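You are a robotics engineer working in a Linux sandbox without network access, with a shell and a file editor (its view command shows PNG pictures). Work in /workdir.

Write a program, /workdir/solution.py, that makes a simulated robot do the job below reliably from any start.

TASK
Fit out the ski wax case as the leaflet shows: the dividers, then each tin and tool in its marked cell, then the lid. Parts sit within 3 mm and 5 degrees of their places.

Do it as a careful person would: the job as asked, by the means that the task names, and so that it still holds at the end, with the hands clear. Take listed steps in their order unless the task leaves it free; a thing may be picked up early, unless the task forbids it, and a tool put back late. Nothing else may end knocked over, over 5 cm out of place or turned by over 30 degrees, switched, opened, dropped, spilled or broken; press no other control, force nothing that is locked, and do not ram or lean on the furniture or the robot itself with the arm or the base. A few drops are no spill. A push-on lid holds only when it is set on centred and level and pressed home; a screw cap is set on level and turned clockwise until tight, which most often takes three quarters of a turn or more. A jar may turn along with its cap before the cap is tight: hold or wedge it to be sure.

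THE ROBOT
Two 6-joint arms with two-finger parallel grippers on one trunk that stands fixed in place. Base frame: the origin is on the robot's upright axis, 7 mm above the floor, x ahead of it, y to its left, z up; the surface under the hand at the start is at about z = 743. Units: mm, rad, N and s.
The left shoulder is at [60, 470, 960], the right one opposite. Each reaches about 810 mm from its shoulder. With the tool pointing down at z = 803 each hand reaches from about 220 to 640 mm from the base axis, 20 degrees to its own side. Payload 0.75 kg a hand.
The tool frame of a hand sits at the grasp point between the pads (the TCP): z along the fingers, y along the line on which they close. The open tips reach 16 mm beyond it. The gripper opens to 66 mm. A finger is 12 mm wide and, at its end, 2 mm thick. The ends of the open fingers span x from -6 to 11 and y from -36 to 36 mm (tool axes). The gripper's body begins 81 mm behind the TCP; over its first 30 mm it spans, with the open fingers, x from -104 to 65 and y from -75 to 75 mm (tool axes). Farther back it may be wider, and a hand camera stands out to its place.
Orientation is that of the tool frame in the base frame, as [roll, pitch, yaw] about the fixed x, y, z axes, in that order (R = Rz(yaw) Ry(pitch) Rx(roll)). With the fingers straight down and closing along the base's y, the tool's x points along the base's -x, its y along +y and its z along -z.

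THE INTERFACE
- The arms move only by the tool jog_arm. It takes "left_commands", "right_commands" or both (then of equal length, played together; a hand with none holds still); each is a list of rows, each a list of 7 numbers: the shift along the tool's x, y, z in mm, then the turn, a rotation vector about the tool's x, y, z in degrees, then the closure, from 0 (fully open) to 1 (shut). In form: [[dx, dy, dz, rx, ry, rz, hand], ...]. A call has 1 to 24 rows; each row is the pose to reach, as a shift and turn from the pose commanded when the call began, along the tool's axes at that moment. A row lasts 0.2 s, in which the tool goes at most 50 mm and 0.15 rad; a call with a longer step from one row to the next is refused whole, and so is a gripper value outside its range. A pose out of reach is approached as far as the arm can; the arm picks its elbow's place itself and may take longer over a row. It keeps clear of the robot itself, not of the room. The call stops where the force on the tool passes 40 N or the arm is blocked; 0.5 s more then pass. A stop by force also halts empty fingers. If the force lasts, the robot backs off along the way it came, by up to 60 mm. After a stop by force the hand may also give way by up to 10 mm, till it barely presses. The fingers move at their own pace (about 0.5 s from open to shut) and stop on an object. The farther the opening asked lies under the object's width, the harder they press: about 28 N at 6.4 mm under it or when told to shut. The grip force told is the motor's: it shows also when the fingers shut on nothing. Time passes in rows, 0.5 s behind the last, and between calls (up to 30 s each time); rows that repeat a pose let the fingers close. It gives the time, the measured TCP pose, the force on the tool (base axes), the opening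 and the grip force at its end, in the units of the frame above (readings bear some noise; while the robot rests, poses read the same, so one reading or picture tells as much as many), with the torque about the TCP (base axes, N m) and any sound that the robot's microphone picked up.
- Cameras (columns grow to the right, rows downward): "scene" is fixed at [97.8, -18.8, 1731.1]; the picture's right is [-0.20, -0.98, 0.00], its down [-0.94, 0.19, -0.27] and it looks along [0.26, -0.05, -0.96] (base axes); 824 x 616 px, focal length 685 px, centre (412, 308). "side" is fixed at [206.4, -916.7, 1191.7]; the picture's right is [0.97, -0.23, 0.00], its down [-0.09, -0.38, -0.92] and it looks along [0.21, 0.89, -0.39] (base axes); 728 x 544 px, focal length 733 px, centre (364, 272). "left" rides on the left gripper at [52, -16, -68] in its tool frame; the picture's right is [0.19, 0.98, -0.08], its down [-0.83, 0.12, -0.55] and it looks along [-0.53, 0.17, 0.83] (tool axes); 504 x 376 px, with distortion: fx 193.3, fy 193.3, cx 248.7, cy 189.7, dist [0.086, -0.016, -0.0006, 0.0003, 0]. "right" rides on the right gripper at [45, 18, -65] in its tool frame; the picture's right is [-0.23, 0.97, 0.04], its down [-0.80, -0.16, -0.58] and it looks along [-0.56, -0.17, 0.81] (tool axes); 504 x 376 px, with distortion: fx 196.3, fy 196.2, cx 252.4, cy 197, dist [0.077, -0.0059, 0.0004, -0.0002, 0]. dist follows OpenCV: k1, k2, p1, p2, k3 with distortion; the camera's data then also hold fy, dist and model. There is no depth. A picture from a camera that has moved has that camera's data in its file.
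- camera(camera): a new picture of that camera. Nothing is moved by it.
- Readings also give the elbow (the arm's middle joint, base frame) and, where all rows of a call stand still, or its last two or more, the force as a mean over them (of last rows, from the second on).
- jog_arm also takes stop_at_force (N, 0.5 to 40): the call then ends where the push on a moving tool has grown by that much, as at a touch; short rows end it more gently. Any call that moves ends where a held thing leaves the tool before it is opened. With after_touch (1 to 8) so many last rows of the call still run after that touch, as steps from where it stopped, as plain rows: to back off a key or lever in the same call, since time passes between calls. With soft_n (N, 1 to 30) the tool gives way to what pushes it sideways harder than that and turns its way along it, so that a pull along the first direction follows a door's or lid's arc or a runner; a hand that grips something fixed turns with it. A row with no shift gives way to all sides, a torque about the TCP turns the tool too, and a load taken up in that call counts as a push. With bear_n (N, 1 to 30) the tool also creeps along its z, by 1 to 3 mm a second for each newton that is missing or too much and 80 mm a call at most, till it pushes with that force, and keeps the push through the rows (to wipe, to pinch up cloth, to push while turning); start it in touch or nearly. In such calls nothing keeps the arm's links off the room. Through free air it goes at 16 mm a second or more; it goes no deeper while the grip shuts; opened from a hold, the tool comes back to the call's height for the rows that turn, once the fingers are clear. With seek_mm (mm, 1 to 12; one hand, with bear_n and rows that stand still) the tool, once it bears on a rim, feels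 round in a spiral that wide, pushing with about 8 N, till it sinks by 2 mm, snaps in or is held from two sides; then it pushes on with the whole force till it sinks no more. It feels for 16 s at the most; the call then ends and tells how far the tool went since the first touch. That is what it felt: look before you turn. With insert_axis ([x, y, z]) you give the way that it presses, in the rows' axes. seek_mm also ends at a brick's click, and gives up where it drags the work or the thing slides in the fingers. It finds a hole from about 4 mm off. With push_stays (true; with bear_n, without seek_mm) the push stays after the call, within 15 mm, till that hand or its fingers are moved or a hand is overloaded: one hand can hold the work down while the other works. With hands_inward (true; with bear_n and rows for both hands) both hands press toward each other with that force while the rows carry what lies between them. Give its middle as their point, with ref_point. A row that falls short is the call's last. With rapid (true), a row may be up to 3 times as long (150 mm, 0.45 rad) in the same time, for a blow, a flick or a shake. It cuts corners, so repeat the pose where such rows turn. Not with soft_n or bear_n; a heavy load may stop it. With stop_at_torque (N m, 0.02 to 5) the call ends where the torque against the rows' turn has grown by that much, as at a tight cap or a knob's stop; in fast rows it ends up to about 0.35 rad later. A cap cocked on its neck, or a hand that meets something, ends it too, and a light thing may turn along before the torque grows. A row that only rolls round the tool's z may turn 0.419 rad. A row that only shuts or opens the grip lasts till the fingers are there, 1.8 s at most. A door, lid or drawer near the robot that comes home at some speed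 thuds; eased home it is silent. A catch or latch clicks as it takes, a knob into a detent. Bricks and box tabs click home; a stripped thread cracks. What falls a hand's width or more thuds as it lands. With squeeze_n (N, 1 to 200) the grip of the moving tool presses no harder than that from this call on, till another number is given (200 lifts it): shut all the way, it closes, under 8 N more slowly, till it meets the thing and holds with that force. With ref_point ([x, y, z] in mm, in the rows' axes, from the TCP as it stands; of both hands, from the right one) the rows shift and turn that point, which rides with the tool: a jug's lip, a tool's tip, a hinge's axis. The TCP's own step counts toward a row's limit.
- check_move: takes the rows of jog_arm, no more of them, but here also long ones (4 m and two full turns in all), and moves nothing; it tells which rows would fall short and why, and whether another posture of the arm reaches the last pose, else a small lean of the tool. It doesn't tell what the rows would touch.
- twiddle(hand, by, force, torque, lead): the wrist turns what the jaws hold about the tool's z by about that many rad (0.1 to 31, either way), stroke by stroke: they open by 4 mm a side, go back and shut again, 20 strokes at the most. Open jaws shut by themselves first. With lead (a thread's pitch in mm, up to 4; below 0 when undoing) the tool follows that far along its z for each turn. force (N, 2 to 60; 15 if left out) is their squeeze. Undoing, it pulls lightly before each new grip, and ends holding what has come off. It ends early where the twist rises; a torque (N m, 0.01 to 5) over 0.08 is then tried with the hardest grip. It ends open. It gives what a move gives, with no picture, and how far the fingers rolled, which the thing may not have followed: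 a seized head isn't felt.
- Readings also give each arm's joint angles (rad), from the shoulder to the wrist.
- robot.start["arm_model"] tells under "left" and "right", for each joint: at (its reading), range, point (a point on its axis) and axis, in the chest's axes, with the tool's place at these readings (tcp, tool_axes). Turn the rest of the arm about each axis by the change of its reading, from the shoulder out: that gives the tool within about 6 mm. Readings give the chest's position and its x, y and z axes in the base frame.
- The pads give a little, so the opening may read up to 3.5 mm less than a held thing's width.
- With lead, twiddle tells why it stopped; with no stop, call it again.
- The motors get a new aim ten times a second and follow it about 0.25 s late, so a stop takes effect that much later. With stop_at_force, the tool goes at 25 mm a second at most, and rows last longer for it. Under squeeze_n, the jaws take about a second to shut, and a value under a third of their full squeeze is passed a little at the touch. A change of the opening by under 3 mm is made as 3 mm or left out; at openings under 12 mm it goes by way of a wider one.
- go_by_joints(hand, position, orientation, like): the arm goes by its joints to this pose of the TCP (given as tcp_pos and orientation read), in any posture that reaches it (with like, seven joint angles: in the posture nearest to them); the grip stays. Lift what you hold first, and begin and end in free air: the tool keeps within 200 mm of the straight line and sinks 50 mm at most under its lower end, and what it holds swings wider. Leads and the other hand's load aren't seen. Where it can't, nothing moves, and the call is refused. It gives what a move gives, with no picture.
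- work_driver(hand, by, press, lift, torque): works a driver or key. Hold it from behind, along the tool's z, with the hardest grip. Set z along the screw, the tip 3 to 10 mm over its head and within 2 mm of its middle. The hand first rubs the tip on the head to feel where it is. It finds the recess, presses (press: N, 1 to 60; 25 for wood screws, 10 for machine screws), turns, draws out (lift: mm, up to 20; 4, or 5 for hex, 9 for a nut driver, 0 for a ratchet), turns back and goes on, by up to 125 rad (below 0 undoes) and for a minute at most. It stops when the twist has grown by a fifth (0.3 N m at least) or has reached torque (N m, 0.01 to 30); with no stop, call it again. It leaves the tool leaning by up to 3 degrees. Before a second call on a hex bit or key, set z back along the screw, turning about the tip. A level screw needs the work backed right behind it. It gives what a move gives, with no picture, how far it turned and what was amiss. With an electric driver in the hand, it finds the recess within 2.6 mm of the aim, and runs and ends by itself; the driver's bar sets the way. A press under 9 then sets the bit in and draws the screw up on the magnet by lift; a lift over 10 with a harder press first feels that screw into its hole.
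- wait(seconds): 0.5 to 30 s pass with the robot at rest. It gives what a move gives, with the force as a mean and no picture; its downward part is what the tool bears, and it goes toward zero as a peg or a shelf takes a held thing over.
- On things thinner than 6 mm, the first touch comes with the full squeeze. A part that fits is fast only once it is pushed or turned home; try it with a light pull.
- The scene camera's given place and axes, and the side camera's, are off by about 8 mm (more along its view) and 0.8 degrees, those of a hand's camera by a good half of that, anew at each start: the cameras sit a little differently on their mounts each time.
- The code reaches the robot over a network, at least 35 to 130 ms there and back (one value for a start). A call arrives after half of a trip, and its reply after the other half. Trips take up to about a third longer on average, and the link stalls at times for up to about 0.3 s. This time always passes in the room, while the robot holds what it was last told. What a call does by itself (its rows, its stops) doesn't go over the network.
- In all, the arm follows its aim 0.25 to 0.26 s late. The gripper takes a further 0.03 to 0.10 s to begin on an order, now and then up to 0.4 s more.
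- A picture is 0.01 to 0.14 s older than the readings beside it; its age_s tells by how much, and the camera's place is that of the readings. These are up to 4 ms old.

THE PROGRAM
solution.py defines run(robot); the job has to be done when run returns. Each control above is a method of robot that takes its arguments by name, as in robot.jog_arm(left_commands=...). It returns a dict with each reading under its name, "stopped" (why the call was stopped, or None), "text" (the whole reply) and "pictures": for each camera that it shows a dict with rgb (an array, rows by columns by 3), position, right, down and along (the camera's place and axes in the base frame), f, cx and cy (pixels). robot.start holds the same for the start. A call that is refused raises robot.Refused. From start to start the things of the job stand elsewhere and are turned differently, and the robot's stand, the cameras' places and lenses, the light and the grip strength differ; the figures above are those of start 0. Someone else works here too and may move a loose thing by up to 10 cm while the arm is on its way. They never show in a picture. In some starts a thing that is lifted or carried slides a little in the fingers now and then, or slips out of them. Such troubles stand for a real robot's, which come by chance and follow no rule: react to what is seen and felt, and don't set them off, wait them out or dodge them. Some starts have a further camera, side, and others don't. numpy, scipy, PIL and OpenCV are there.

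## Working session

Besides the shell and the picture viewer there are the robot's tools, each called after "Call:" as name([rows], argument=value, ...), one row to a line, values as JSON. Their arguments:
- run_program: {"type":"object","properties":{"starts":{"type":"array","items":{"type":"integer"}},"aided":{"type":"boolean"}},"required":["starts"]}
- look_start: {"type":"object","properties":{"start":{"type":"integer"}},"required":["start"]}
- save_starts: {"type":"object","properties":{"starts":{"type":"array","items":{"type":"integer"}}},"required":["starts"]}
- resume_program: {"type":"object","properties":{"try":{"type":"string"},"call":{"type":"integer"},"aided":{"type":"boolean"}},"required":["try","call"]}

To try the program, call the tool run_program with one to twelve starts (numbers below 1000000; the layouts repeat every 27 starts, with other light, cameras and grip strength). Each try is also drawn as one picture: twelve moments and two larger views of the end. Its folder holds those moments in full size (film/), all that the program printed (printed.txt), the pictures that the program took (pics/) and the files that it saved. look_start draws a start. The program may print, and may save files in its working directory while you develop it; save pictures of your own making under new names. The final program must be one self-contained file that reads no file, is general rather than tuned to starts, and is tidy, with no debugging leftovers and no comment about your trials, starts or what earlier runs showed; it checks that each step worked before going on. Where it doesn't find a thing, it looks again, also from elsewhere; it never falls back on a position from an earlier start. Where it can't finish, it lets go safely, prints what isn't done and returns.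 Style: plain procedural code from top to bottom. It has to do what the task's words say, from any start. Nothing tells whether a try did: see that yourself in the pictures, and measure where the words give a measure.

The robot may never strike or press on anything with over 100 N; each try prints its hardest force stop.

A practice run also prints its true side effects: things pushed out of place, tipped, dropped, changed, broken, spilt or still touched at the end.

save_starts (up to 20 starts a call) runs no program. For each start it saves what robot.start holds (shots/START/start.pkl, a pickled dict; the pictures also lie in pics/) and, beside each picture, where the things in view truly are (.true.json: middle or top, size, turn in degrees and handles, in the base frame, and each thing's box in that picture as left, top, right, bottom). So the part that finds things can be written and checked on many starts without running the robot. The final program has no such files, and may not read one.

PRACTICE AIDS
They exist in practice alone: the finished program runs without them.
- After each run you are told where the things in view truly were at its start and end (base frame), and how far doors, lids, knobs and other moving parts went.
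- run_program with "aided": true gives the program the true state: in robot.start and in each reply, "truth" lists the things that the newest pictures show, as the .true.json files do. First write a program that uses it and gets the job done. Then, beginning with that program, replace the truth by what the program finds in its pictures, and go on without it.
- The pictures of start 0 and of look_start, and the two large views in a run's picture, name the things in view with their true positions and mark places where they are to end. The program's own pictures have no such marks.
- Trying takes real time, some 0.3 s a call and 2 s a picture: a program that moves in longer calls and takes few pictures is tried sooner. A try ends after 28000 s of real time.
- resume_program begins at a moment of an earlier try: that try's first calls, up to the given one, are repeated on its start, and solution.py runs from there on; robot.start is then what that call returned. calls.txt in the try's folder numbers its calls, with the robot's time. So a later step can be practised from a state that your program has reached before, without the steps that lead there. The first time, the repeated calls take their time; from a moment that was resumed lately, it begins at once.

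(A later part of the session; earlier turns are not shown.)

```bash
cd /workdir && cat src/a_geometry.py src/b_vision.py
```

```text
"""Fits out the ski wax case: dividers, tins, tools and lid, in the leaflet's order.

Lengths are in mm, angles in rad, poses are 4x4 matrices. The world frame has the base frame's axes and is tied
to the case as it is first seen, with z = 0 on the felt that it stands on.
"""
import itertools

import cv2
import numpy as np
from scipy.linalg import block_diag
from scipy.ndimage import gaussian_filter1d, maximum_filter
from scipy.optimize import least_squares
from scipy.spatial import ConvexHull
from scipy.spatial.transform import Rotation

# ---------------------------------------------------------------- poses

DEG = np.pi / 180
X, Y, Z = np.eye(3)
inv = np.linalg.inv


def norm(v):
    return np.sqrt((np.asarray(v) ** 2).sum(-1))


def unit(v):
    return np.asarray(v) / (norm(v)[..., None] + 1e-12)


def shift(x=0.0, y=0.0, z=0.0):
    x, y, z = np.broadcast_arrays(x, y, z)
    T = np.tile(np.eye(4), x.shape + (1, 1))
    T[..., 0, 3], T[..., 1, 3], T[..., 2, 3] = x, y, z
    return T


def turn(axis, angle):
    i, j = {'x': (1, 2), 'y': (2, 0), 'z': (0, 1)}[axis]
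    T = np.tile(np.eye(4), np.shape(angle) + (1, 1))
    T[..., i, i] = T[..., j, j] = np.cos(angle)
    T[..., j, i], T[..., i, j] = np.sin(angle), -np.sin(angle)
    return T


def twist(v):
    T = shift(*v[:3])
    T[:3, :3] = Rotation.from_rotvec(v[3:]).as_matrix()
    return T


def untwist(T):
    return np.concatenate([T[..., :3, 3], Rotation.from_matrix(T[..., :3, :3]).as_rotvec()], -1)


def apply(T, points):
    return np.asarray(points, float) @ np.swapaxes(T[..., :3, :3], -1, -2) + (
        T[:3, 3] if T.ndim == 2 else T[..., None, :3, 3])


def nudged(T, v):
    """T shifted by v[:3] and turned by v[3:] about its own origin, along the outer axes."""
    return shift(*T[:3, 3]) @ twist(v) @ shift(*-T[:3, 3]) @ T


def heading(T):
    return np.arctan2(T[1, 0], T[0, 0])


def grid(*axes):
    return np.stack(np.meshgrid(*axes, indexing='ij'), -1).reshape(-1, len(axes)).astype(float)


# ---------------------------------------------------------------- the kit

# Hue (degrees), its spread, and the ranges of saturation and brightness.
COLOURS = {
    'blue': (213, 25, .2, 1, .25, 1), 'green': (130, 32, .2, 1, .3, 1), 'white': (0, 999, 0, .16, .45, 1),
    'yellow': (54, 13, .3, 1, .35, 1), 'red': (0, 16, .3, 1, .3, 1), 'purple': (282, 28, .18, 1, .2, 1),
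    'birch': (46, 15, .1, .65, .5, 1), 'cherry': (26, 19, .3, .92, .3, 1), 'cork': (40, 18, .15, .8, .35, 1),
    'black': (0, 999, 0, .22, 0, .5), 'orange': (24, 15, .45, 1, .45, 1), 'leather': (21, 14, .42, .95, .2, 1),
    'brass': (42, 12, .5, 1, .3, 1), 'walnut': (20, 18, .25, .9, .08, .72), 'cream': (45, 60, 0, .35, .5, 1),
    'felt': (115, 48, .06, .6, .08, .7),
}
RIM, FLOOR, TABLE = 32, 6, -8
DIVIDERS, CLOSE_FITS, FIXTURES = ('long', 'short'), ('long', 'short', 'lid'), ('board', 'stands', 'leaflet', 'trunk')
COLUMNS, ROWS = (-64.5, -19.5, 45), (-45, 0, 45)
LONG_GROOVES, SHORT_GROOVES = (-22.5, 22.5), (-42, 3)
TIN_CELLS = dict(zip(('blue', 'green', 'white', 'yellow', 'red', 'purple'), itertools.product(COLUMNS, ROWS)))

# The parts: the leaflet's step, name, shape, colour, and the seat's x and y in the case.
PARTS = ([(2, 'long divider', 'long', 'birch', (0, y)) for y in LONG_GROOVES]
         + [(3, 'short divider', 'short', 'cherry', (x, 0)) for x in SHORT_GROOVES]
         + [(4, colour + ' tin', 'tin', colour, TIN_CELLS[colour]) for colour in ('white', 'green', 'blue')]
         + [(5, colour + ' tin', 'tin', colour, TIN_CELLS[colour]) for colour in ('purple', 'red', 'yellow')]
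         + [(6, 'cork', 'cork', 'cork', (45, 45)), (6, 'brush', 'brush', 'black', (45, -45)),
            (7, 'flask', 'flask', 'orange', (45, 0)), (8, 'lid', 'lid', 'leather', (0, 0))])


def box(x0, x1, y0, y1, z0, z1, colour=''):
    return np.array([[x0, y0], [x1, y0], [x1, y1], [x0, y1]], float), z0, z1, colour


def block(length, width, z0, z1, colour=''):
    return box(-length / 2, length / 2, -width / 2, width / 2, z0, z1, colour)


def cylinder(radius, z0, z1, colour=''):
    angles = np.arange(24) * np.pi / 12
    return 1.005 * radius * np.c_[np.cos(angles), np.sin(angles)], z0, z1, colour


def between(half, gaps, width=6.2):
    """The stretches of a strip that remain beside its grooves or notches."""
    return np.r_[-half, np.add.outer(gaps, [-width / 2, width / 2]).ravel(), half].reshape(-1, 2)


def depth_outside(shape, points):
    """About how far points (in the shape's frame) lie outside the shape; negative inside."""
    return np.maximum.reduceat(points @ shape['normals'].T - shape['offsets'], shape['first'], -1).min(-1)


def make_shape(scale, prisms, prints=(), pitch=4.5, rounding=0.0):
    """Planes, edge samples and face samples of upright prisms, with flat prints on them. The origin is midway up."""
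    middle = max(p[2] for p in prisms) / 2
    normals, offsets, first, corners, edges, faces, colours = [], [], [], [], [], [], []
    for outline, z0, z1, colour in list(prisms) + list(prints):
        low, high = (np.c_[outline, np.full(len(outline), z - middle)] * scale for z in (z0, z1))
        sides = np.cross(unit(np.roll(low, -1, 0) - low), Z)
        lines, centre = [], high.mean(0)
        for k, side in enumerate(sides):
            after = (k + 1) % len(sides)
            lines.append((high[k], high[after], side if z1 > z0 else Z, Z, False))
            count = min(int(norm(high[k] - high[after]) / pitch / 2) + 1, 12)
            for u in (np.arange(count) + .5) / count:
                p, drop = high[k] + u * (high[after] - high[k]), low[k] - high[k]
                faces += [(*centre + v * (p - centre), *Z) for v in (.45, .78)]
                if z1 > z0:
                    faces += [(*centre + v * (p - centre) + drop, *-Z) for v in (.45, .78)]
                    faces += [(*p + v * drop, *side) for v in (.2, .5, .8)]
            if z1 > z0:
                lines += [(low[k], low[after], side, -Z, False), (low[k], high[k], sides[k - 1], side, len(sides) > 4)]
        colours += [colour] * (len(faces) - len(colours))
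        for a, b, one, other, smooth in lines:
            length, curved = norm(b - a), len(sides) > 4
            count = int(np.clip(round(length / pitch * (1 if z1 > z0 else 1.6)), 1 if curved else 4, 24))
            edges += [(*(a + b) / 2 + u * (length - 4) * unit(b - a), *unit(b - a), *one, *other, smooth,
                       length + 9 * curved) for u in (np.arange(count) + .5) / count - .5]
        if z1 > z0:
            first.append(len(normals))
            normals += [*sides, Z, -Z]
            offsets += [*(sides * low).sum(1), high[0, 2], -low[0, 2]]
            corners += [*low, *high]
    corners, edges, faces = np.array(corners), np.array(edges), np.array(faces)
    shape = dict(normals=np.array(normals), offsets=np.array(offsets), first=first, half=corners.max(0),
                 corners=corners[ConvexHull(corners).vertices])
    across = .3 * (edges[:, 6:9] - edges[:, 9:12])
    bare = np.minimum(depth_outside(shape, edges[:, :3] + across), depth_outside(shape, edges[:, :3] - across)) > 0
    outer = depth_outside(shape, faces[:, :3] + .3 * faces[:, 3:]) > 0
    edges[:, :3] -= rounding * (edges[:, 6:9] + edges[:, 9:12]) * (1 - edges[:, 12:13])
    return dict(shape, rounding=rounding, edges=edges[bare], faces=faces[outer], colours=np.array(colours)[outer])


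def make_shapes(scale):
    walls = [block(203, 164, 0, FLOOR)]
    for s in (-1, 1):
        walls += [box(*sorted((88 * s, 92 * s)), -72.5, 72.5, FLOOR, RIM),
                  box(-88, 88, *sorted((68.5 * s, 72.5 * s)), FLOOR, RIM)]
        walls += [box(*sorted((84.5 * s, 88 * s)), a, b, FLOOR, RIM) for a, b in between(68.5, LONG_GROOVES)]
        walls += [box(a, b, *sorted((65 * s, 68.5 * s)), FLOOR, RIM) for a, b in between(84.5, SHORT_GROOVES)]
    prisms = dict(
        long=[block(174.8, 5, 0, 13)] + [box(a, b, -2.5, 2.5, 13, 26) for a, b in between(87.4, SHORT_GROOVES)],
        short=[block(135.8, 5, 13, 26)] + [box(a, b, -2.5, 2.5, 0, 13) for a, b in between(67.9, LONG_GROOVES)],
        tin=[cylinder(18, 0, 54)],
        brush=[block(75, 36, 18, 50), block(68, 31, 0, 18, 'any')],
        cork=[block(75, 36, 0, 50)],
        flask=[block(75, 36, 0, 35), cylinder(12.5, 35, 55, 'white')],
        lid=[block(199, 160, 0, 65), cylinder(6, 65, 74, 'any'), cylinder(13, 74, 88, 'brass')])
    shapes = {kind: make_shape(scale, parts, rounding=dict(long=0, short=0, tin=.2).get(kind, .5))
              for kind, parts in prisms.items()}
    return dict(shapes, case=make_shape(scale, walls, case_labels()),
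                board=make_shape(scale, [block(720, 310, 0, -TABLE)], [block(703, 293, -TABLE, -TABLE)], pitch=15),
                stands=make_shape(scale, [box(x - 7, x + 7, y - 10, y + 10, 0, 9)
                                          for x, y in grid([-49, 49], [-67.5, -22.5, 22.5, 67.5])], pitch=15),
                leaflet=make_shape(scale, [block(420, 350, 0, 30)], pitch=15),
                trunk=make_shape(1, [block(364, 1300, 0, 400)], pitch=99))


def case_labels():
    return ([box(x - 13, x + 13, y - 10, y + 10, 6.5, 6.5, colour) for colour, (x, y) in TIN_CELLS.items()]
            + [box(16, 74, y - 8, y + 8, 6.5, 6.5, 'cream') for y in ROWS])


# ---------------------------------------------------------------- seeing

def camera_pose(picture):
    u, _, v = np.linalg.svd(np.array([picture['right'], picture['down'], picture['along']], float).T)
    T = shift(*picture['position'])
    T[:3, :3] = u @ v
    return T


def make_view(picture, T, gains=1.0):
    rgb = np.minimum(np.asarray(picture['rgb']) * gains, 255).astype(np.float32)
    free = np.zeros(rgb.shape[:2], np.uint8)
    free[4:-4, 4:-4] = 1
    return dict(T=T, rgb=rgb, free=free, dist=picture.get('dist'),
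                focal=np.array([picture['f'], picture.get('fy', picture['f'])]),
                centre=np.array([picture['cx'], picture['cy']]) - .4)


def project(view, points):
    v = (points - view['T'][:3, 3]) @ view['T'][:3, :3]
    ab = v[..., :2] / np.maximum(v[..., 2:], 1e-2)
    if view['dist'] is not None:
        k1, k2, p1, p2 = view['dist'][:4]
        ab = np.clip(ab, -20, 20)
        r2 = np.minimum((ab ** 2).sum(-1, keepdims=True), 3)
        ab = ab * (1 + k1 * r2 + k2 * r2 ** 2 + 2 * ab @ [[p2], [p1]]) + r2 * [p2, p1]
    return ab * view['focal'] + view['centre']


def sample(image, pixels, mode=cv2.INTER_LINEAR):
    if pixels.size == 0:
        return np.zeros(pixels.shape[:-1] + image.shape[2:], image.dtype)
    where = np.clip(pixels, -1e4, 1e4).astype(np.float32).reshape(len(pixels), -1, 2)
    return cv2.remap(image, where, None, mode).reshape(pixels.shape[:-1] + image.shape[2:])


def is_free(view, pixels):
    return sample(view['free'], pixels, cv2.INTER_NEAREST) > 0


def mask_out(view, corners, hem=9):
    """Marks the part of the picture that a convex body hides."""
    corners = corners[ConvexHull(project(dict(view, dist=None), corners)).vertices]
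    outline = np.linspace(corners, np.roll(corners, -1, 0), 10, axis=1).reshape(-1, 3)
    outline = [np.clip(project(view, outline), -5000, 5000).round().astype(np.int32)]
    cv2.fillPoly(view['free'], outline, 0)
    cv2.polylines(view['free'], outline, True, 0, hem)


def in_sight(view, points, things):
    """Which points lie in the free part of the picture with none of the things before them."""
    seen, eye = is_free(view, project(view, points)), view['T'][:3, 3]
    rays = unit(eye - points)
    for thing in things:
        shape, back = thing['shape'], inv(thing['T'])
        near = np.flatnonzero(seen & (norm(np.cross(rays, thing['T'][:3, 3] - eye)) < norm(shape['half'])))
        start = apply(back, points[near]) @ shape['normals'].T - shape['offsets']
        rate = apply(back, eye) @ shape['normals'].T - shape['offsets'] - start + 1e-9
        enter = np.maximum.reduceat(np.where(rate < 0, -start / rate, 0), shape['first'], 1)
        leave = np.minimum.reduceat(np.where(rate > 0, -start / rate, 1), shape['first'], 1)
        seen[near] = (enter >= leave).all(1)
    return seen


def likeness(rgb, colour, lit=1):
    """How well each pixel agrees with a named colour, from 0 to 1, allowing for glare if lit and for shade if not."""
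    hue, spread, s0, s1, v0, v1 = COLOURS[colour]
    h, s, v = cv2.cvtColor(rgb.reshape(1, -1, 3).astype(np.float32) / 255, cv2.COLOR_RGB2HSV)[0].T
    s0 = s0 * (1 - (.4 + .5 * lit) * np.interp(v, (.65, .9), (0, 1)))
    s1 = s1 + .015 / (v + .01) + .25 * (1 - lit) * (spread < 999)
    v0, v1 = v0 * (.25 + .75 * lit), v1 + .25 * lit * (colour == 'black')
    miss = (np.maximum(abs((h - hue + 180) % 360 - 180) - spread, 0) / (7 + .4 / (s * v + .01))) ** 2
    miss += ((s - np.clip(s, s0, s1)) / .08) ** 2 + ((v - np.clip(v, v0, v1)) / .15) ** 2
    return np.exp(-miss).reshape(rgb.shape[:-1])


def mark_backdrop(view, board, things):
    """Adds to the view how much each pixel differs from the felt, border or table that would lie bare there."""
    rows, columns = view['free'].shape
    rays = (grid(range(rows), range(columns))[:, ::-1] - view['centre']) / view['focal']
    if view['dist'] is not None:
        rays = cv2.undistortPoints(rays[None], np.eye(3), np.array(view['dist'], float)).reshape(-1, 2)
    T = shift(z=-board['shape']['half'][2]) @ inv(board['T']) @ view['T']
    rays = np.c_[rays, np.ones(len(rays))] @ T[:3, :3].T
    ground = (T[:2, 3] + rays[:, :2] * T[2, 3] / np.maximum(-rays[:, 2:], .01)).reshape(rows, columns, 2)
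    beyond = (abs(ground) - board['shape']['half'][:2]).max(2)
    bare = dict(view, free=view['free'].copy())
    for thing in things:
        mask_out(bare, apply(thing['T'], thing['shape']['corners']))
    r, g, b = np.moveaxis(np.log(cv2.GaussianBlur(view['rgb'], (0, 0), .7) + 12), 2, 0)
    tone = np.stack([r - g, g - b, np.maximum(r, g)], 2)
    view['novel'] = np.ones((rows, columns), np.float32)
    for start, end in ((-999, -9.5), (-6, -2), (6, 40)):
        known = tone[(beyond > start) & (beyond < end) & (bare['free'] > 0)]
        if len(known):
            off = tone - np.median(known, 0)
            off[..., 2] *= np.where(off[..., 2] < 0, .3, 1)
            off /= np.clip(5 * np.median(abs(known - np.median(known, 0)), 0), [.1, .13, .3], [.16, .25, .7])
            here = (beyond > start - 5) & (beyond < end + (5 if end < 0 else 1e9))
            view['novel'][here] = np.minimum(view['novel'], 1 - np.exp(-norm(off) ** 4))[here]


def visible_edges(view, thing, others):
    """Edge samples of a thing that the view shows: points, pixels, and normals in the picture."""
    T, edges = thing['T'], thing['shape']['edges']
    to_eye = apply(inv(T), view['T'][:3, 3]) - edges[:, :3]
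    one, other = (to_eye * edges[:, 6:9]).sum(1) > 0, (to_eye * edges[:, 9:12]).sum(1) > 0
    edges = edges[np.where(edges[:, 12] > 0, one ^ other, one | other)]
    outward = edges[:, 6:9] + edges[:, 9:12]
    seen = in_sight(view, apply(T, edges[:, :3] + (thing['shape']['rounding'] + .3) * outward), [thing] + others)
    edges, outward = edges[seen], outward[seen]
    points = apply(T, edges[:, :3])
    pixels = project(view, points)
    normals = unit(project(view, apply(T, edges[:, :3] + .1 * edges[:, 3:6])) - pixels)[:, ::-1] * [1, -1]
    normals *= np.sign(((project(view, apply(T, edges[:, :3] + .1 * outward)) - pixels) * normals).sum(1) + 1e-9)[:, None]
    return points, pixels, normals, edges


def edge_profiles(view, thing, others, reach):
    """Edge strength along each sample's normal (in half pixels), and how the sample moves with the thing."""
    points, pixels, normals, edges = visible_edges(view, thing, others)
    across = pixels[:, None] + normals[:, None] * np.arange(-reach, reach + .1, .5)[:, None]
    spacing = np.minimum(.2 * edges[:, 13] * view['focal'][0] / norm(points - view['T'][:3, 3]), 1.7)
    along = (normals[:, ::-1] * [1, -1] * spacing[:, None])[:, None]
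    profiles = np.array([sample(view['rgb'], across + k * along) for k in (-1, 0, 1)])
    slopes = 2 * gaussian_filter1d(profiles, 1.3, axis=2, order=1)
    slope = np.maximum(norm(slopes.mean(0)) - gaussian_filter1d(norm(slopes - slopes.mean(0)).mean(0), 2, axis=1), .01)
    slope *= is_free(view, across) * (128 / (gaussian_filter1d(profiles[1].max(2), 8, axis=1) + 20)) ** .5
    by_shift = np.stack([((project(view, points + .1 * e) - pixels) * normals).sum(1) * 10 for e in (X, Y, Z)], 1)
    return slope, np.c_[by_shift, np.cross(points - thing['T'][:3, 3], by_shift)], edges


def all_profiles(views, thing, others, reach):
    return [np.concatenate(part) for part in zip(*[edge_profiles(view, thing, others, reach) for view in views])]


def saturate(slope):
    return slope / (slope + 12)


def fit(views, thing, others, spread, axes=np.eye(3)):
    """The pose near the thing's own at which its edges best meet those in the views.

    spread tells how far it may be off: three shifts and three turns, along the given axes."""
    basis = np.kron(np.eye(2), axes) * spread
    start = thing['T']
    slope, moves, _ = all_profiles(views, thing, others, 24)
    if len(slope) < 8:
        return start
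    rng = np.random.default_rng(0)
    some = rng.permutation(len(slope))[:300]
    strength, moves = saturate(slope[some]), 2 * moves[some] @ basis
    width = np.percentile(norm(moves), 80)
    rarity = (np.maximum(unit(moves) @ unit(moves).T, 0) ** 2).sum(1).clip(4) ** -.5
    strength *= (rarity / rarity.mean())[:, None]
    tries, radius = rng.normal(size=(1200, 6)) * np.linspace(0, 1.4, 1200)[:, None] ** .5, 1
    while True:
        table = gaussian_filter1d(strength, max(.8, width * radius / 6), axis=1)
        index = np.clip(48.5 + tries @ moves.T, 0, 96).astype(int)
        score = table[np.arange(len(some)), index].mean(1) - .004 * (tries ** 2).sum(1)
        best = tries[np.argsort(-score)[:12]]
        radius *= .5
        if radius * width < .6:
            break
        tries = np.r_[best, np.repeat(best, 40, 0) + rng.normal(size=(480, 6)) * radius * .7]
    x = best[0]
    for reach in (3, 2.5, 2):
        slope, moves, _ = all_profiles(views, dict(thing, T=nudged(start, basis @ x)), others, reach)
        rows, steps = np.arange(len(slope)), np.arange(-reach, reach + .1, .5)
        peaks = (slope[:, 1:-1] >= slope[:, :-2]) & (slope[:, 1:-1] > slope[:, 2:]) & (slope.min(1) > 0)[:, None]
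        k = (peaks * saturate(slope[:, 1:-1]) * np.exp(-(steps[1:-1] / reach) ** 2)).argmax(1) + 1
        a, b, c = slope[rows, k - 1], slope[rows, k], slope[rows, k + 1]
        offset = steps[k] + np.clip(.25 * (a - c) / (a - 2 * b + c - 1e-9), -.5, .5)
        J, step = moves @ basis, np.zeros(6)
        for soft in (1, .6, .4, .4):
            weight = peaks[rows, k - 1] * saturate(b) ** 2 / (1 + ((offset - J @ step) / soft) ** 2) * 4
            step = np.linalg.solve(J.T * weight @ J + np.eye(6), J.T @ (weight * offset) - x)
        x = x + step
    return nudged(start, basis @ x)


def colour_match(views, thing, others):
    """The share of the thing's visible faces that has its colours, and the share of its near side in sight."""
    T, shape, total, seen, agreeing = thing['T'], thing['shape'], 1e-6, 1e-9, 0
    points, normals = apply(T, shape['faces'][:, :3]), shape['faces'][:, 3:] @ T[:3, :3].T
    for view in views:
        facing = (unit(view['T'][:3, 3] - points) * normals).sum(1)
        front, facing = (facing > .1) & (shape['colours'] != 'any'), np.minimum(facing, .35)
        total += facing[front].sum()
        front[front] = in_sight(view, (points + .3 * normals)[front], [thing] + others)
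        seen += facing[front].sum()
        for colour in set(shape['colours'][front]):
            these = front & (shape['colours'] == colour)
            pixels = project(view, points[these])
            like = likeness(sample(view['rgb'], pixels), colour or thing['colour'], normals[these, 2].clip(0, 1))
            agreeing += facing[these] @ (like * (.3 + .7 * sample(view['novel'], pixels) if 'novel' in view else 1))
    return agreeing / seen, seen / total


def edge_match(views, thing, others):
    """How clearly the views show edges where the thing has them, with extra weight on its least clear sides."""
    slope, moves, _ = all_profiles(views, thing, others, 3)
    if len(slope) < 8:
        return 0
    peak = slope[:, 4:9].max(1)
    clear = np.minimum(1.4 * saturate(peak), 1) * (peak >= np.maximum(slope[:, 3], slope[:, 9]))
    sides = np.maximum(unit(moves[:, :3]) @ np.c_[thing['T'][:3, :3], -thing['T'][:3, :3]], 0) ** 4
    return .6 * clear.mean() + .4 * np.sort((clear @ sides + clear.mean()) / (sides.sum(0) + 1))[:2].mean()


def overflow(view, thing, others):
    """How much of the thing's colour goes on beyond its outline, on its worst side."""
    T, shape, worst = thing['T'], thing['shape'], 0
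    for side in np.r_[np.eye(3), -np.eye(3)]:
        points = apply(T, shape['faces'][shape['faces'][:, 3:] @ side > .8, :3] + 7 * side)
        rays = unit(points - view['T'][:3, 3])
        seen = in_sight(view, points + rays * 200, [thing] + others)
        if abs(T[2, :3] @ side) < .5 and seen.sum() > 1:
            pixels = project(view, points[seen])
            like = likeness(sample(view['rgb'], pixels), thing['colour'], .5) * sample(view['novel'], pixels)
            worst = max(worst, like.mean())
    return worst


def rectify(view, T, half, step):
    """The picture laid out on the xy plane of T: colours, free mask, and each cell's place."""
    xs, ys = (np.arange(-h, h + .1, step) for h in half)
    points = apply(T, grid(xs, ys, [0])).reshape(len(xs), len(ys), 3)
    pixels = project(view, points)
    return sample(view['rgb'], pixels), is_free(view, pixels), points


def find_labels(view, T, radius, turns, scale):
    """Searches for the case's printed floor round the pose T; gives the match and the case's pose."""
    paints = dict(blue=(70, 110, 200), green=(90, 180, 110), white=(200, 200, 200), yellow=(200, 190, 40),
                  red=(230, 90, 90), purple=(170, 100, 210), cream=(190, 180, 150))
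    wood, best = (110, 75, 50), (-1, T)
    pattern = np.full((170, 130, 3), wood, np.float32)
    for outline, _, _, colour in case_labels():
        (x0, y0), (x1, y1) = (outline[[0, 2]] + [85, 65]).astype(int)
        pattern[x0:x1, y0:y1] = paints[colour]
    pattern = cv2.resize(pattern, None, fx=.5, fy=.5, interpolation=cv2.INTER_AREA)
    view = dict(view, rgb=cv2.GaussianBlur(view['rgb'], (0, 0), 1))
    for angle in turns:
        plane = T @ turn('z', angle) @ shift(z=(FLOOR - RIM / 2) * scale)
        rgb, free, points = rectify(view, plane, (85 + radius, 65 + radius), 2 * scale)
        rgb[~free] = wood
        _, value, _, (j, i) = cv2.minMaxLoc(cv2.matchTemplate(rgb, pattern, cv2.TM_CCOEFF_NORMED))
        if value > best[0]:
            best = value, shift(*points[i + 42, j + 32] - plane[:3, 3]) @ T @ turn('z', angle)
    return best


def outline_candidates(view, thing, rest, frame, half):
    """Poses, turned from the rest pose about the upright, where the thing's outline and colour seem to show."""
    kind, upright = thing['kind'], abs(rest[2, 2]) > .9
    step, count = (3.5, 3) if kind == 'lid' else (2, 10)
    size = abs(rest[:3, :3]) @ thing['shape']['half']
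    height = size[2] * (1 if kind == 'tin' and not upright else 1.5 if kind in ('flask', 'lid') and upright else 2)
    rgb, free, points = rectify(view, frame @ shift(z=height), half, step)
    dx, dy = (cv2.Sobel(rgb, -1, i, 1 - i) / 8 for i in (0, 1))
    power = (dx ** 2 + dy ** 2).sum(2) + 1e-6
    strength = 1.5 * saturate(power ** .5) ** 2 * free
    middles = project(view, points + (kind == 'tin') * (size[2] - height) * Z)
    colour = likeness(sample(view['rgb'], middles), thing['colour'], .7) * (.2 + .8 * sample(view['novel'], middles))
    maps = [strength, strength * (dx ** 2 - dy ** 2).sum(2) / power, strength * (2 * dx * dy).sum(2) / power,
            colour * free]
    reach = np.arange(-(norm(size[:2]) + 9) // step, (norm(size[:2]) + 9) // step + 2) * step
    cells = grid(reach, reach, [0]).reshape(len(reach), len(reach), 3)
    is_round = kind == 'tin' and upright
    angles = np.zeros(1) if is_round else np.arange(0, np.pi, max(3.5 / size[:2].max(), 3 * DEG))
    scores = []
    for angle in angles:
        if is_round:
            outside, normal, share = norm(cells) - size[0], np.arctan2(cells[..., 1], cells[..., 0]), 1
        else:
            beyond = abs(apply(turn('z', -angle), cells))[..., :2] - size[:2]
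            outside, normal, share = beyond.max(2), angle + beyond.argmax(2) * np.pi / 2, size[beyond.argmax(2)] ** .6
        rim, inner, outer = np.exp(-(outside / step) ** 2) * share, outside < -.5, (abs(outside - 6) < 3) * share
        rim = rim / rim.sum()
        kernels = [.3 * rim, .7 * rim * np.cos(2 * normal), .7 * rim * np.sin(2 * normal),
                   inner / inner.sum() - .5 * outer / outer.sum()]
        scores.append(sum(cv2.filter2D(m.astype(np.float32), -1, k.astype(np.float32), borderType=cv2.BORDER_CONSTANT)
                          for m, k in zip(maps, kernels)))
    best, which = np.max(scores, 0), np.argmax(scores, 0)
    peaks = np.argwhere(best == maximum_filter(best, 13))
    poses = []
    for i, j in peaks[np.argsort(-best[tuple(peaks.T)])]:
        T = shift(*points[i, j, :2], size[2]) @ turn('z', heading(frame) + angles[which[i, j]]) @ rest
        if all(depth_outside(thing['shape'], apply(inv(P), T[:3, 3])) > 3 for P in poses):
            poses.append(T)
        if len(poses) == count:
            break
    return poses
```

```bash
cd /workdir && cat src/e_plan.py src/f_ready.py; cat dev/exp1.py; cat dev/ed.py
```

```text
# ---------------------------------------------------------------- planning

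PAD = shift(3.75, 0, 10)
HOVER = 75


def hand_points(opening):
    """Points over the hand's surface in the tool frame, and the room that each should keep."""
    rings = FINGER.reshape(-1, 4, 3)[:, [0, 1, 3, 2]]
    rings = np.concatenate([np.linspace(*rings[:2], 6, endpoint=False), np.linspace(*rings[1:3], 8), rings[3:]])
    finger = np.linspace(rings, np.roll(rings, 1, 1), 3, endpoint=False).reshape(-1, 3) + Y * opening / 2
    body = np.concatenate([grid(*[np.linspace(a, b, int((b - a) / 25) + 2) for a, b in span]) for span in HAND_BOXES])
    return np.r_[finger, finger * [1, -1, 1], body], np.r_[np.zeros(2 * len(finger)), np.full(len(body), 5)]


def room(job, points, margins, things):
    """The least distance from the points to the table, the fixtures and the things, up to 30 mm."""
    least = min((points[:, 2] - margins).min() - TABLE * job['scale'], 30)
    for thing in things + [job[kind] for kind in FIXTURES]:
        local = apply(inv(thing['T']), points)
        near = (abs(local) < thing['shape']['half'] + 30).all(1)
        if near.any():
            least = min(least, (depth_outside(thing['shape'], local[near]) - margins[near]).min())
    return least


def symmetries(thing):
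    return turn('z', np.arange(0, 360, dict(tin=15, long=360).get(thing['kind'], 180)) * DEG)


def seat(job, thing):
    height = thing['shape']['half'][2] + (FLOOR - RIM / 2) * job['scale']
    return (job['case']['T'] @ shift(*np.multiply(thing['cell'], job['scale']), height)
            @ turn('z', (thing['kind'] == 'short') * np.pi / 2))


def grasps(job, thing):
    """Tool poses in the thing's frame, each with the width between the pads and a cost.

    The hand may lean about the line of closing; to reach a far block, it may also stand askew to its faces."""
    around, square = grid(range(0, 180, 15), [0]), [(0, 0)]
    askew = np.r_[grid([0, -12, 12, -22, 22], [0]), grid([0], [-12, 12, -24, 24])]
    width, *choices, turns = {'long': (5, [-13, 19, -26, 32, -58, 58], [8.5], [(0, 0), (180, 0)]),
                              'short': (5, [0, -8, 8, -36, 36, -50, 50], [8.5], square),
                              'tin': (36, [0], [15, 9, 38], square),
                              'flask': (25, [0], [10], around),
                              'lid': (26, [0], [13, 10], around),
                              }.get(thing['kind'], (36, [0, -15, 15, -27, 27], [14, 8], askew))
    x, depth, k, lean = grid(*choices, range(len(turns)), np.arange(-150, 151, 7.5)).T
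    bearing, roll = np.array(turns)[k.astype(int)].T
    poses = (shift(x * job['scale'], 0, thing['shape']['half'][2] - depth) @ turn('z', bearing * DEG)
             @ turn('x', roll * DEG) @ turn('y', np.pi + lean * DEG) @ inv(PAD))
    skew, widths = (abs(bearing) + abs(roll)) * (turns is askew), np.full(len(poses), np.inf)
    for extra in range(0, 20, 3):
        points, margins = hand_points(width * job['scale'] + extra + 2)
        tried = (widths == np.inf) & (skew >= extra)
        tried[tried] = (depth_outside(thing['shape'], apply(poses[tried], points[::2])) > margins[::2]).all(1)
        widths[tried] = width * job['scale'] + extra
    costs = (x / 40) ** 2 + np.minimum(abs(depth - depth[0]) / 8, 1) + skew / 3
    return poses[widths < OPEN], widths[widths < OPEN], costs[widths < OPEN]


def posture_cost(arm, poses):
    """How awkward it is to work at these tool poses and above them; infinite where the arm can't."""
    cost, slant = np.full(poses.shape[:-2], np.inf), np.arccos(np.clip(-poses[..., 2, 2], -1, 1))
    able = (slant < 70 * DEG) & (abs(poses[..., 2, 1]) < .6)
    able[able] = apply(poses[able], np.concatenate([grid(*span) for span in HAND_BOXES]))[..., 2].min(1) > 0
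    q, high = joints_for(arm, poses[able]), joints_for(arm, shift(z=45) @ poses[able])
    spare = np.minimum(joint_room(q), joint_room(high))
    cost[able] = np.where(spare > 0, (slant[able] / .6) ** 2 + (poses[able][:, 2, 1] / .25) ** 2
                          + (np.maximum(.35 - spare, 0) / .2) ** 2 + .03 * q[:, 5] ** 2, np.inf)
    return cost


def finger_room(job, thing, T, width, gaps=(7, 4.5, 3)):
    """The best opening at this tool pose, with the cost of how tight it is there."""
    best = (np.inf, 0)
    for gap in gaps:
        narrow = 5 / gap ** 1.5 - 5 / gaps[0] ** 1.5
        if narrow < best[0] and width + 2 * gap < OPEN:
            points, margins = hand_points(width + 2 * gap)
            spare = room(job, apply(T, points), margins, others_than(job, thing))
            if spare > .5:
                best = min(best, (narrow + max(5 / spare ** 1.5 - .15, 0), width + 2 * gap))
    return best


def plan_carry(job, thing, goals, stops=()):
    """The first carry on the cheapest way to one of the goals; the thing may be set down at the stops. Or None.

    Each setback that the thing has had stirs the costs more, so that another hand or grasp gets its turn."""
    G, widths, grasp_costs = grasps(job, thing)
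    worker, rng = job['worker'], np.random.default_rng(thing['setbacks'])
    if worker['held']:
        G, widths, grasp_costs = np.r_[G, [inv(worker['hold'])]], np.r_[widths, worker['width']], np.r_[grasp_costs, 0]
    places = np.array([thing['T'], *goals, *stops])[:, None] @ symmetries(thing)
    tools = places[:, :, None] @ G
    costs = np.stack([posture_cost(arm, tools) + grasp_costs / 2 for arm in job['arms']], -1)
    costs += .4 * thing['setbacks'] * (rng.random((len(G), 2)) + rng.random(2))
    if worker['held']:
        costs[0] = np.inf
        costs[0, 0, -1, int(worker is job['arms'][1])] = 0
    is_goal, openings = np.isin(range(len(places)), range(1, len(goals) + 1)), {}
    while True:
        reach, to_go = costs.min(1), np.where(is_goal, 0, np.inf)
        for _ in range(5 if len(stops) else 1):
            onward = (reach + to_go[:, None, None])[1:]
            total = reach + onward.min(0, initial=np.inf)
            to_go = np.where(is_goal, 0, total.min((1, 2)) + 3)
        if to_go[0] == np.inf:
            return None
        place, way = 0, []
        while not is_goal[place]:
            k, arm = np.unravel_index(total[place].argmin(), total.shape[1:])
            for place in (place, 1 + onward[:, k, arm].argmin()):
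                way.append(((place, costs[place, :, k, arm].argmin(), k), arm))
        untried = {key for key, _ in way if key not in openings}
        for key in untried:
            tightness, openings[key] = finger_room(job, thing, tools[key], widths[key[2]],
                                                   (5, 3, 2) if is_goal[key[0]] else (7, 4.5, 3))
            costs[key] += tightness + (9 if is_goal[key[0]] and grasp_costs[key[2]] > 3.5 else 0)
        if not untried:
            (start, arm), (end, _) = way[:2]
            return dict(thing=thing, arm=job['arms'][arm], grasp=G[start[2]], width=widths[start[2]],
                        start=places[start[:2]], goal=places[end[:2]], release=openings[end], cost=to_go[0] - 3)


def free_stops(job, view, thing):
    """Poses on bare felt in which the thing would rest, near the middle where both arms reach."""
    half, board, spots, stops = thing['shape']['half'], job['board'], [], []
    mark_backdrop(view, board, others_than(job, None))
    taken = ((view['novel'] > .6) | (view['free'] == 0)).astype(np.float32)
    taken = cv2.morphologyEx(taken, cv2.MORPH_OPEN, np.ones((2, 2)))
    rests = turn('y', [0] if thing['T'][2, 2] > .7 or thing['kind'] in DIVIDERS else [0, np.pi / 2])
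    places = apply(board['T'], grid(np.arange(-330, 331, 15), np.arange(-135, 136, 10), [0]))
    for x, y, _ in sorted(places, key=lambda p: np.hypot(p[0] - 60, abs(p[1]) + 470)):
        if len(spots) < 16 and all(np.hypot(x - a, y - b) > 20 + 3 * len(spots) for a, b in spots):
            for rest in rests:
                size = abs(rest[:3, :3]) @ half
                turns = np.arange(0, 360 / len(symmetries(thing)) if rest[2, 2] > .9 else 360, 15) * DEG
                poses = shift(x, y, size[2]) @ turn('z', heading(board['T']) + turns)
                footprint = grid(*[np.linspace(-h - 6, h + 6, int(h / 1.5) + 6) for h in size[:2]], [-size[2]])
                poses = poses[sample(taken, project(view, apply(poses, footprint))).max(1) < .5]
                poses = poses[(abs(apply(inv(board['T']) @ poses, footprint)) < board['shape']['half'])[..., :2].all((1, 2))]
                stops += list(poses @ rest)
                if len(poses) and (x, y) not in spots:
                    spots.append((x, y))
    return stops


def travel(job, arm, T):
    """Takes the hand, and what it holds, to a pose in free air by way of a height that clears everything."""
    points, margins = hand_points(arm['width'])
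    points, margins = points[::3], margins[::3]
    if arm['held']:
        load = apply(arm['hold'], arm['held']['shape']['edges'][::3, :3])
        points, margins = np.r_[points, load], np.r_[margins, np.zeros(len(load))]
    start, goal, things = tool_pose(arm), np.clip(joints_for(arm, T), LOWER, UPPER), others_than(job, arm['held'])
    count = int(max(norm(T[:3, 3] - start[:3, 3]) / 30, abs(goal - arm['q']).max() / .11)) + 2
    direct = tool_pose(arm, np.linspace(arm['q'], goal, count + 1))
    needed = min([16] + [room(job, apply(P, points), margins, things) - 2 for P in (start, T)])
    for height in (0, 50, 80, 110, 140, 170):
        poses = shift(z=np.maximum(height - apply(direct, points)[..., 2].min(1), 0)) @ direct
        if all(room(job, apply(P, points), margins, things) >= needed for P in poses):
            break
    poses = np.concatenate([line(start, poses[0], 25), poses[1:], line(poses[-1], direct[-1], 25)])
    return follow(job, arm, joints_for(arm, poses))


def park(job, arm):
    """Takes the arm aside, out of the scene camera's view and the other arm's way."""
    if not arm['parked']:
        travel(job, arm, tool_pose(arm, parked_joints(arm)))
        arm['parked'] = go_by_joints(job, arm, parked_joints(arm))


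def aim_camera(job, arm, target, slants, dislike, other_postures):
    """Brings the hand's camera to where it sees the target, from a direction that it doesn't dislike much."""
    poses = looking_poses(arm, target, (190, 230, 280, 340, 410), np.multiply(slants, DEG), 20 * DEG)
    q, eyes = joints_for(arm, poses), (poses @ camera_mount(arm))[:, :3, 3] - target
    points, margins = hand_points(OPEN)
    costs = norm(eyes) / 100 + 2 * abs(poses[:, 2, 1]) + .05 * q[:, 5] ** 2 + dislike(unit(eyes))
    able = (joint_room(q) > .08) & (apply(poses, points[::5])[..., 2].min(1) > 95) & (costs < 10)
    for k in sorted(np.flatnonzero(able), key=lambda k: costs[k]):
        gaps = (arms_apart(arm, mine, other_arm(job, arm), theirs)
                for mine in np.linspace(q[k], arm['q'], 8) for theirs in other_postures)
        if all(gap > 20 for gap in gaps) and room(job, apply(poses[k], points), margins, others_than(job, None)) > 20:
            note('  aim_camera', arm['name'], eyes[k], costs[k])  #DBG
            arm['opening'] = OPEN
            return travel(job, arm, poses[k])
    return False


def park_both(job):
    for arm in sorted(job['arms'], key=lambda arm: arm is job['worker']):
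        park(job, arm)


def stand_by(job, arm, goal):
    """Brings the other hand's camera to where it sees the held thing go to its goal."""
    kind = arm['held']['kind']
    target = np.r_[(goal[:2, 3] + job['case']['T'][:2, 3]) / 2, 40]
    working = joints_for(arm, shift(z=np.array([0, HOVER])) @ goal @ inv(arm['hold']))

    def dislike(eyes):
        along = (eyes @ goal[:3, 0]) ** 2
        return 3 * along * (kind in DIVIDERS) + 6 * abs(along - (eyes @ goal[:3, 1]) ** 2) * (kind == 'lid')

    return aim_camera(job, other_arm(job, arm), target, (58, 68) if kind == 'lid' else (45, 58), dislike, working)


def glance(job, target, slants, side=Z):
    """A view of the target from about that side, by whichever hand gets there; as a list that may be empty."""
    for arm in sorted(job['arms'], key=lambda arm: norm(arm['base'][:3, 3] - target - 150 * side)):
        other = other_arm(job, arm)
        park(job, other)
        if aim_camera(job, arm, target, slants, lambda eyes: 10 * (1 - eyes @ side), [other['q']]):
            return [hand_view(job, arm)]
    return []


def parked_joints(arm):
    return backward(turn('z', .2 * arm['side']) @ shift(260, 0, 120) @ turn('y', np.pi))


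# ---------------------------------------------------------------- getting ready

def calibration_postures(job, arm):
    """Ten postures, as unlike each other as may be, from which the hand's camera sees the case."""
    poses = looking_poses(arm, job['case']['T'][:3, 3], (200, 270), np.array([0, 18, 36]) * DEG, 12 * DEG)
    q = joints_for(arm, poses)
    q = q[(joint_room(q) > .12) & (abs(q[:, [3, 5]]) < [1.1, 2.6]).all(1) & (poses[:, 2, 3] > 135) & (poses[:, 2, 2] < -.72)
          & (apply(inv(job['case']['T']), poses[:, :3, 3])[:, 1] < 50)]
    weighted, chosen = q * [2, 2, 1.5, 1.5, 1.5, .7], [0]
    for _ in range(10):
        chosen.append(norm(weighted[:, None] - weighted[chosen]).min(1).argmax())
    return sorted(q[chosen[1:]], key=lambda posture: posture[5])


def calibrate(job):
    """Finds the case, and by it the true poses of both arms and all cameras, and the kit's size. False if that fails."""
    case, picture = job['case'], job['robot'].camera(camera='scene')['pictures']['scene']
    lowering = shift(z=SHOULDER_HEIGHT - job['arms'][0]['shoulder'][2, 3])
    view = make_view(picture, lowering @ camera_pose(picture))
    value, case['T'] = find_labels(view, shift(420, 0, RIM / 2 * job['scale']), 330, np.arange(0, 360, 5) * DEG, job['scale'])
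    if value < .45:
        return False
    shots = []
    for arm in job['arms']:
        arm.update(base=lowering @ arm['shoulder'], sightings=[], errors=0 * ARM_SPREAD, gains=np.ones(3))
        for q in calibration_postures(job, arm):
            step = untwist(inv(forward(arm['q'])) @ forward(q))
            count = int(max(norm(step[:3]) / 38, norm(step[3:]) / .12, abs(q - arm['q']).max() / .12)) + 3
            poses = tool_pose(arm, np.linspace(arm['q'], q, count)[1:])
            poses[:, 2, 3] = np.maximum(poses[:, 2, 3], 135)
            follow(job, arm, joints_for(arm, poses))
            shots.append((arm, job['robot'].camera(camera=arm['name'])['pictures'][arm['name']], arm['q']))
            sight_case(job, arm, arm['q'], shots[-1][1])
            if arm['sightings']:
                solve_arms(job, [arm])
        rise(job, arm, 160)
        arm['parked'] = go_by_joints(job, arm, parked_joints(arm))
        if len(arm['sightings']) < 6:
            return False
    factor, misses = solve_arms(job, job['arms'])
    growth = shift(z=RIM / 2 * job['scale'] * (factor - 1))
    case['T'] = growth @ case['T']
    for arm in job['arms']:
        arm['base'] = growth @ arm['base']
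    set_scale(job, job['scale'] * factor)
    shoulders = [apply(arm['base'], arm['errors'][:3]) for arm in job['arms']]
    job['trunk']['T'] = shift(*np.mean(shoulders, 0) - [60, 0, 320])
    register_scene(job, view)
    job['scene gains'] = white_balance(job, [view])
    for arm in job['arms']:
        arm['gains'] = white_balance(job, [placed_hand_view(*shot) for shot in shots if shot[0] is arm])
    note('calibrated', job['scale'], len(misses), np.percentile(misses, [50, 80, 100]), edge_match([view], job['board'], []))  #DBG
    return np.percentile(misses, 80) < 6


def look_over(job):
    """With both arms aside, brings the case and all parts up to date. Gives the scene's view."""
    park_both(job)
    still_held(job['worker'])
    view = scene_view(job)
    find_case(job, view)
    for thing in job['parts']:
        if thing['seated'] and thing['kind'] not in DIVIDERS:
            colour, share = colour_match([view], thing, others_than(job, thing))
            thing['seated'] = share < .3 or max(colour, edge_match([view], thing, others_than(job, thing))) > .35
            if not thing['seated']: note('UNSEATED', thing['name'])  #DBG
    survey(job, [view] + job.pop('close look', []))
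    snap(job, 'survey', [view], [round(t['match'], 2) for t in job['parts'] if not t['seated']])  #DBG
    return view


def look_closer(job, view, thing):
    """Looks with the hands' cameras for a thing that is in doubt: where it seems to be, then all over the table."""
    spots, views = list(apply(job['board']['T'], grid([-230, 0, 230], [130, -70], [20]))), [view]
    for target in spots if thing['T'] is None else [thing['T'][:3, 3]] + spots:
        if thing['match'] < sure_match(thing):
            views = glance(job, target, (0, 15, 30, 45)) + views
            survey(job, views)
            snap(job, 'closer', views[:1], thing['name'], thing['match'])  #DBG


def find_case(job, view):
    """Checks in the scene's view that the case is where it was, and searches round there if not."""
    case, others = filled_case(job)

    def trial(T, spread):
        guess = dict(case, T=fit([view], dict(case, T=T), others, [spread, spread, 0, 0, 0, spread / 150]))
        return edge_match([view], guess, others) * colour_match([view], guess, others)[0], guess['T']

    if job['parts'][-1]['T'] is not None and over_case(job, job['parts'][-1]['T']):
        return
    value, T = trial(case['T'], 3)
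    note('find_case', value, untwist(inv(case['T']) @ T))  #DBG
    if value < .42:
        starts = [nudged(case['T'], [x, y, 0, 0, 0, angle]) for x, y, angle in
                  grid(range(-100, 101, 25), range(-100, 101, 25), np.arange(-.5, .51, .25)) if np.hypot(x, y) < 115]
        found, elsewhere = trial(max((trial(start, 12) for start in starts), key=lambda entry: entry[0])[1], 3)
        note('SEARCHED', found, untwist(inv(case['T']) @ elsewhere))  #DBG
        T = elsewhere if found > value + .08 else T
    if norm(apply(T - case['T'], case['shape']['corners'])).max() > 3:
        move_case(job, T)


def filled_case(job):
    """The case as one body with all that is seated in it, and the other things."""
    case, shape = job['case'], dict(job['case']['shape'], rounding=.5)
    for thing in job['parts']:
        if thing['seated']:
            T, own = inv(case['T']) @ thing['T'], thing['shape']
            R, t = T[:3, :3].T, T[:3, 3]
            shape['first'] = shape['first'] + [k + len(shape['normals']) for k in own['first']]
            added = dict(normals=own['normals'] @ R, offsets=own['offsets'] + own['normals'] @ R @ t,
                         edges=own['edges'] @ block_diag(R, R, R, R, 1, 1) + np.pad(t, (0, 11)),
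                         faces=own['faces'] @ block_diag(R, R) + np.pad(t, (0, 3)),
                         colours=[colour or thing['colour'] for colour in own['colours']])
            shape.update({key: np.concatenate([shape[key], added[key]]) for key in added})
    return dict(case, shape=shape), [thing for thing in others_than(job, case) if not thing['seated']]


def move_case(job, T):
    for thing in job['parts']:
        if thing['seated']:
            thing['T'] = T @ inv(job['case']['T']) @ thing['T']
    job['case']['T'] = T


import pickle
def run(robot):
    job=new_job(robot);L=[]
    for arm in job['arms']:
        arm['base']=shift(z=205-960)@arm['shoulder'];arm['command']=arm['q'];go_by_joints(job,arm,parked_joints(arm))
    arm=job['arms'][0]
    def rec(tag,aim): L.append((tag,aim,arm['command'].copy(),arm['q'].copy()))
    T=arm['base']@turn('z',-.9)@shift(500,0,-80)@turn('y',np.pi)
    q=joints_for(arm,T);sag,play=friction(q);c=q+sag+play
    for tag,back,n in (('joint',.012,0),('one',.012,1),('eight',.012,8),('big',.08,8)):
        b=q+sag-play-back;go_by_joints(job,arm,b)
        for k in range(20):
            for A,B,t in ((b,c,tag),(c,b,tag+'back')):
                send(job,arm,np.linspace(A,B,n+1)[1:]) if n else go_by_joints(job,arm,B)
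                rec(t,q if B is c else q-back)
    pickle.dump(L,open('L.pkl','wb'))
import glob
def F(k): return glob.glob(f'/workdir/src/{k}_*.py')[0]
def sub(k,a,b):
    s=open(F(k)).read();assert s.count(a)==1,(k,s.count(a),a);open(F(k),'w').write(s.replace(a,b))
def put(code,after=None):
    """replace (or insert after function `after`) top-level functions"""
    import re
    for fn in re.split(r'\n\n\n(?=def )',code.strip('\n')):
        name=fn[4:fn.index('(')]
        for key,ins in ((name,0),(after,1)):
            hit=[f for f in glob.glob('/workdir/src/*.py') if f'\ndef {key}(' in open(f).read()]
            if hit: break
        s=open(hit[0]).read();a=s.index(f'\ndef {key}(')+1;m=re.search(r'\n\n\n(?=\S)|\n*\Z',s[a:]);b=a+m.start()
        open(hit[0],'w').write(s[:b]+'\n\n\n'+fn+s[b:] if ins else s[:a]+fn+s[b:]);after=name
def drop(*names):
    import re
    for key in names:
        f=[f for f in glob.glob('/workdir/src/*.py') if f'\ndef {key}(' in open(f).read()][0]
        s=open(f).read();a=s.index(f'\ndef {key}(')+1;m=re.search(r'\n\n\n(?=\S)|\n*\Z',s[a:]);open(f,'w').write(s[:a]+s[a+m.end():])
```

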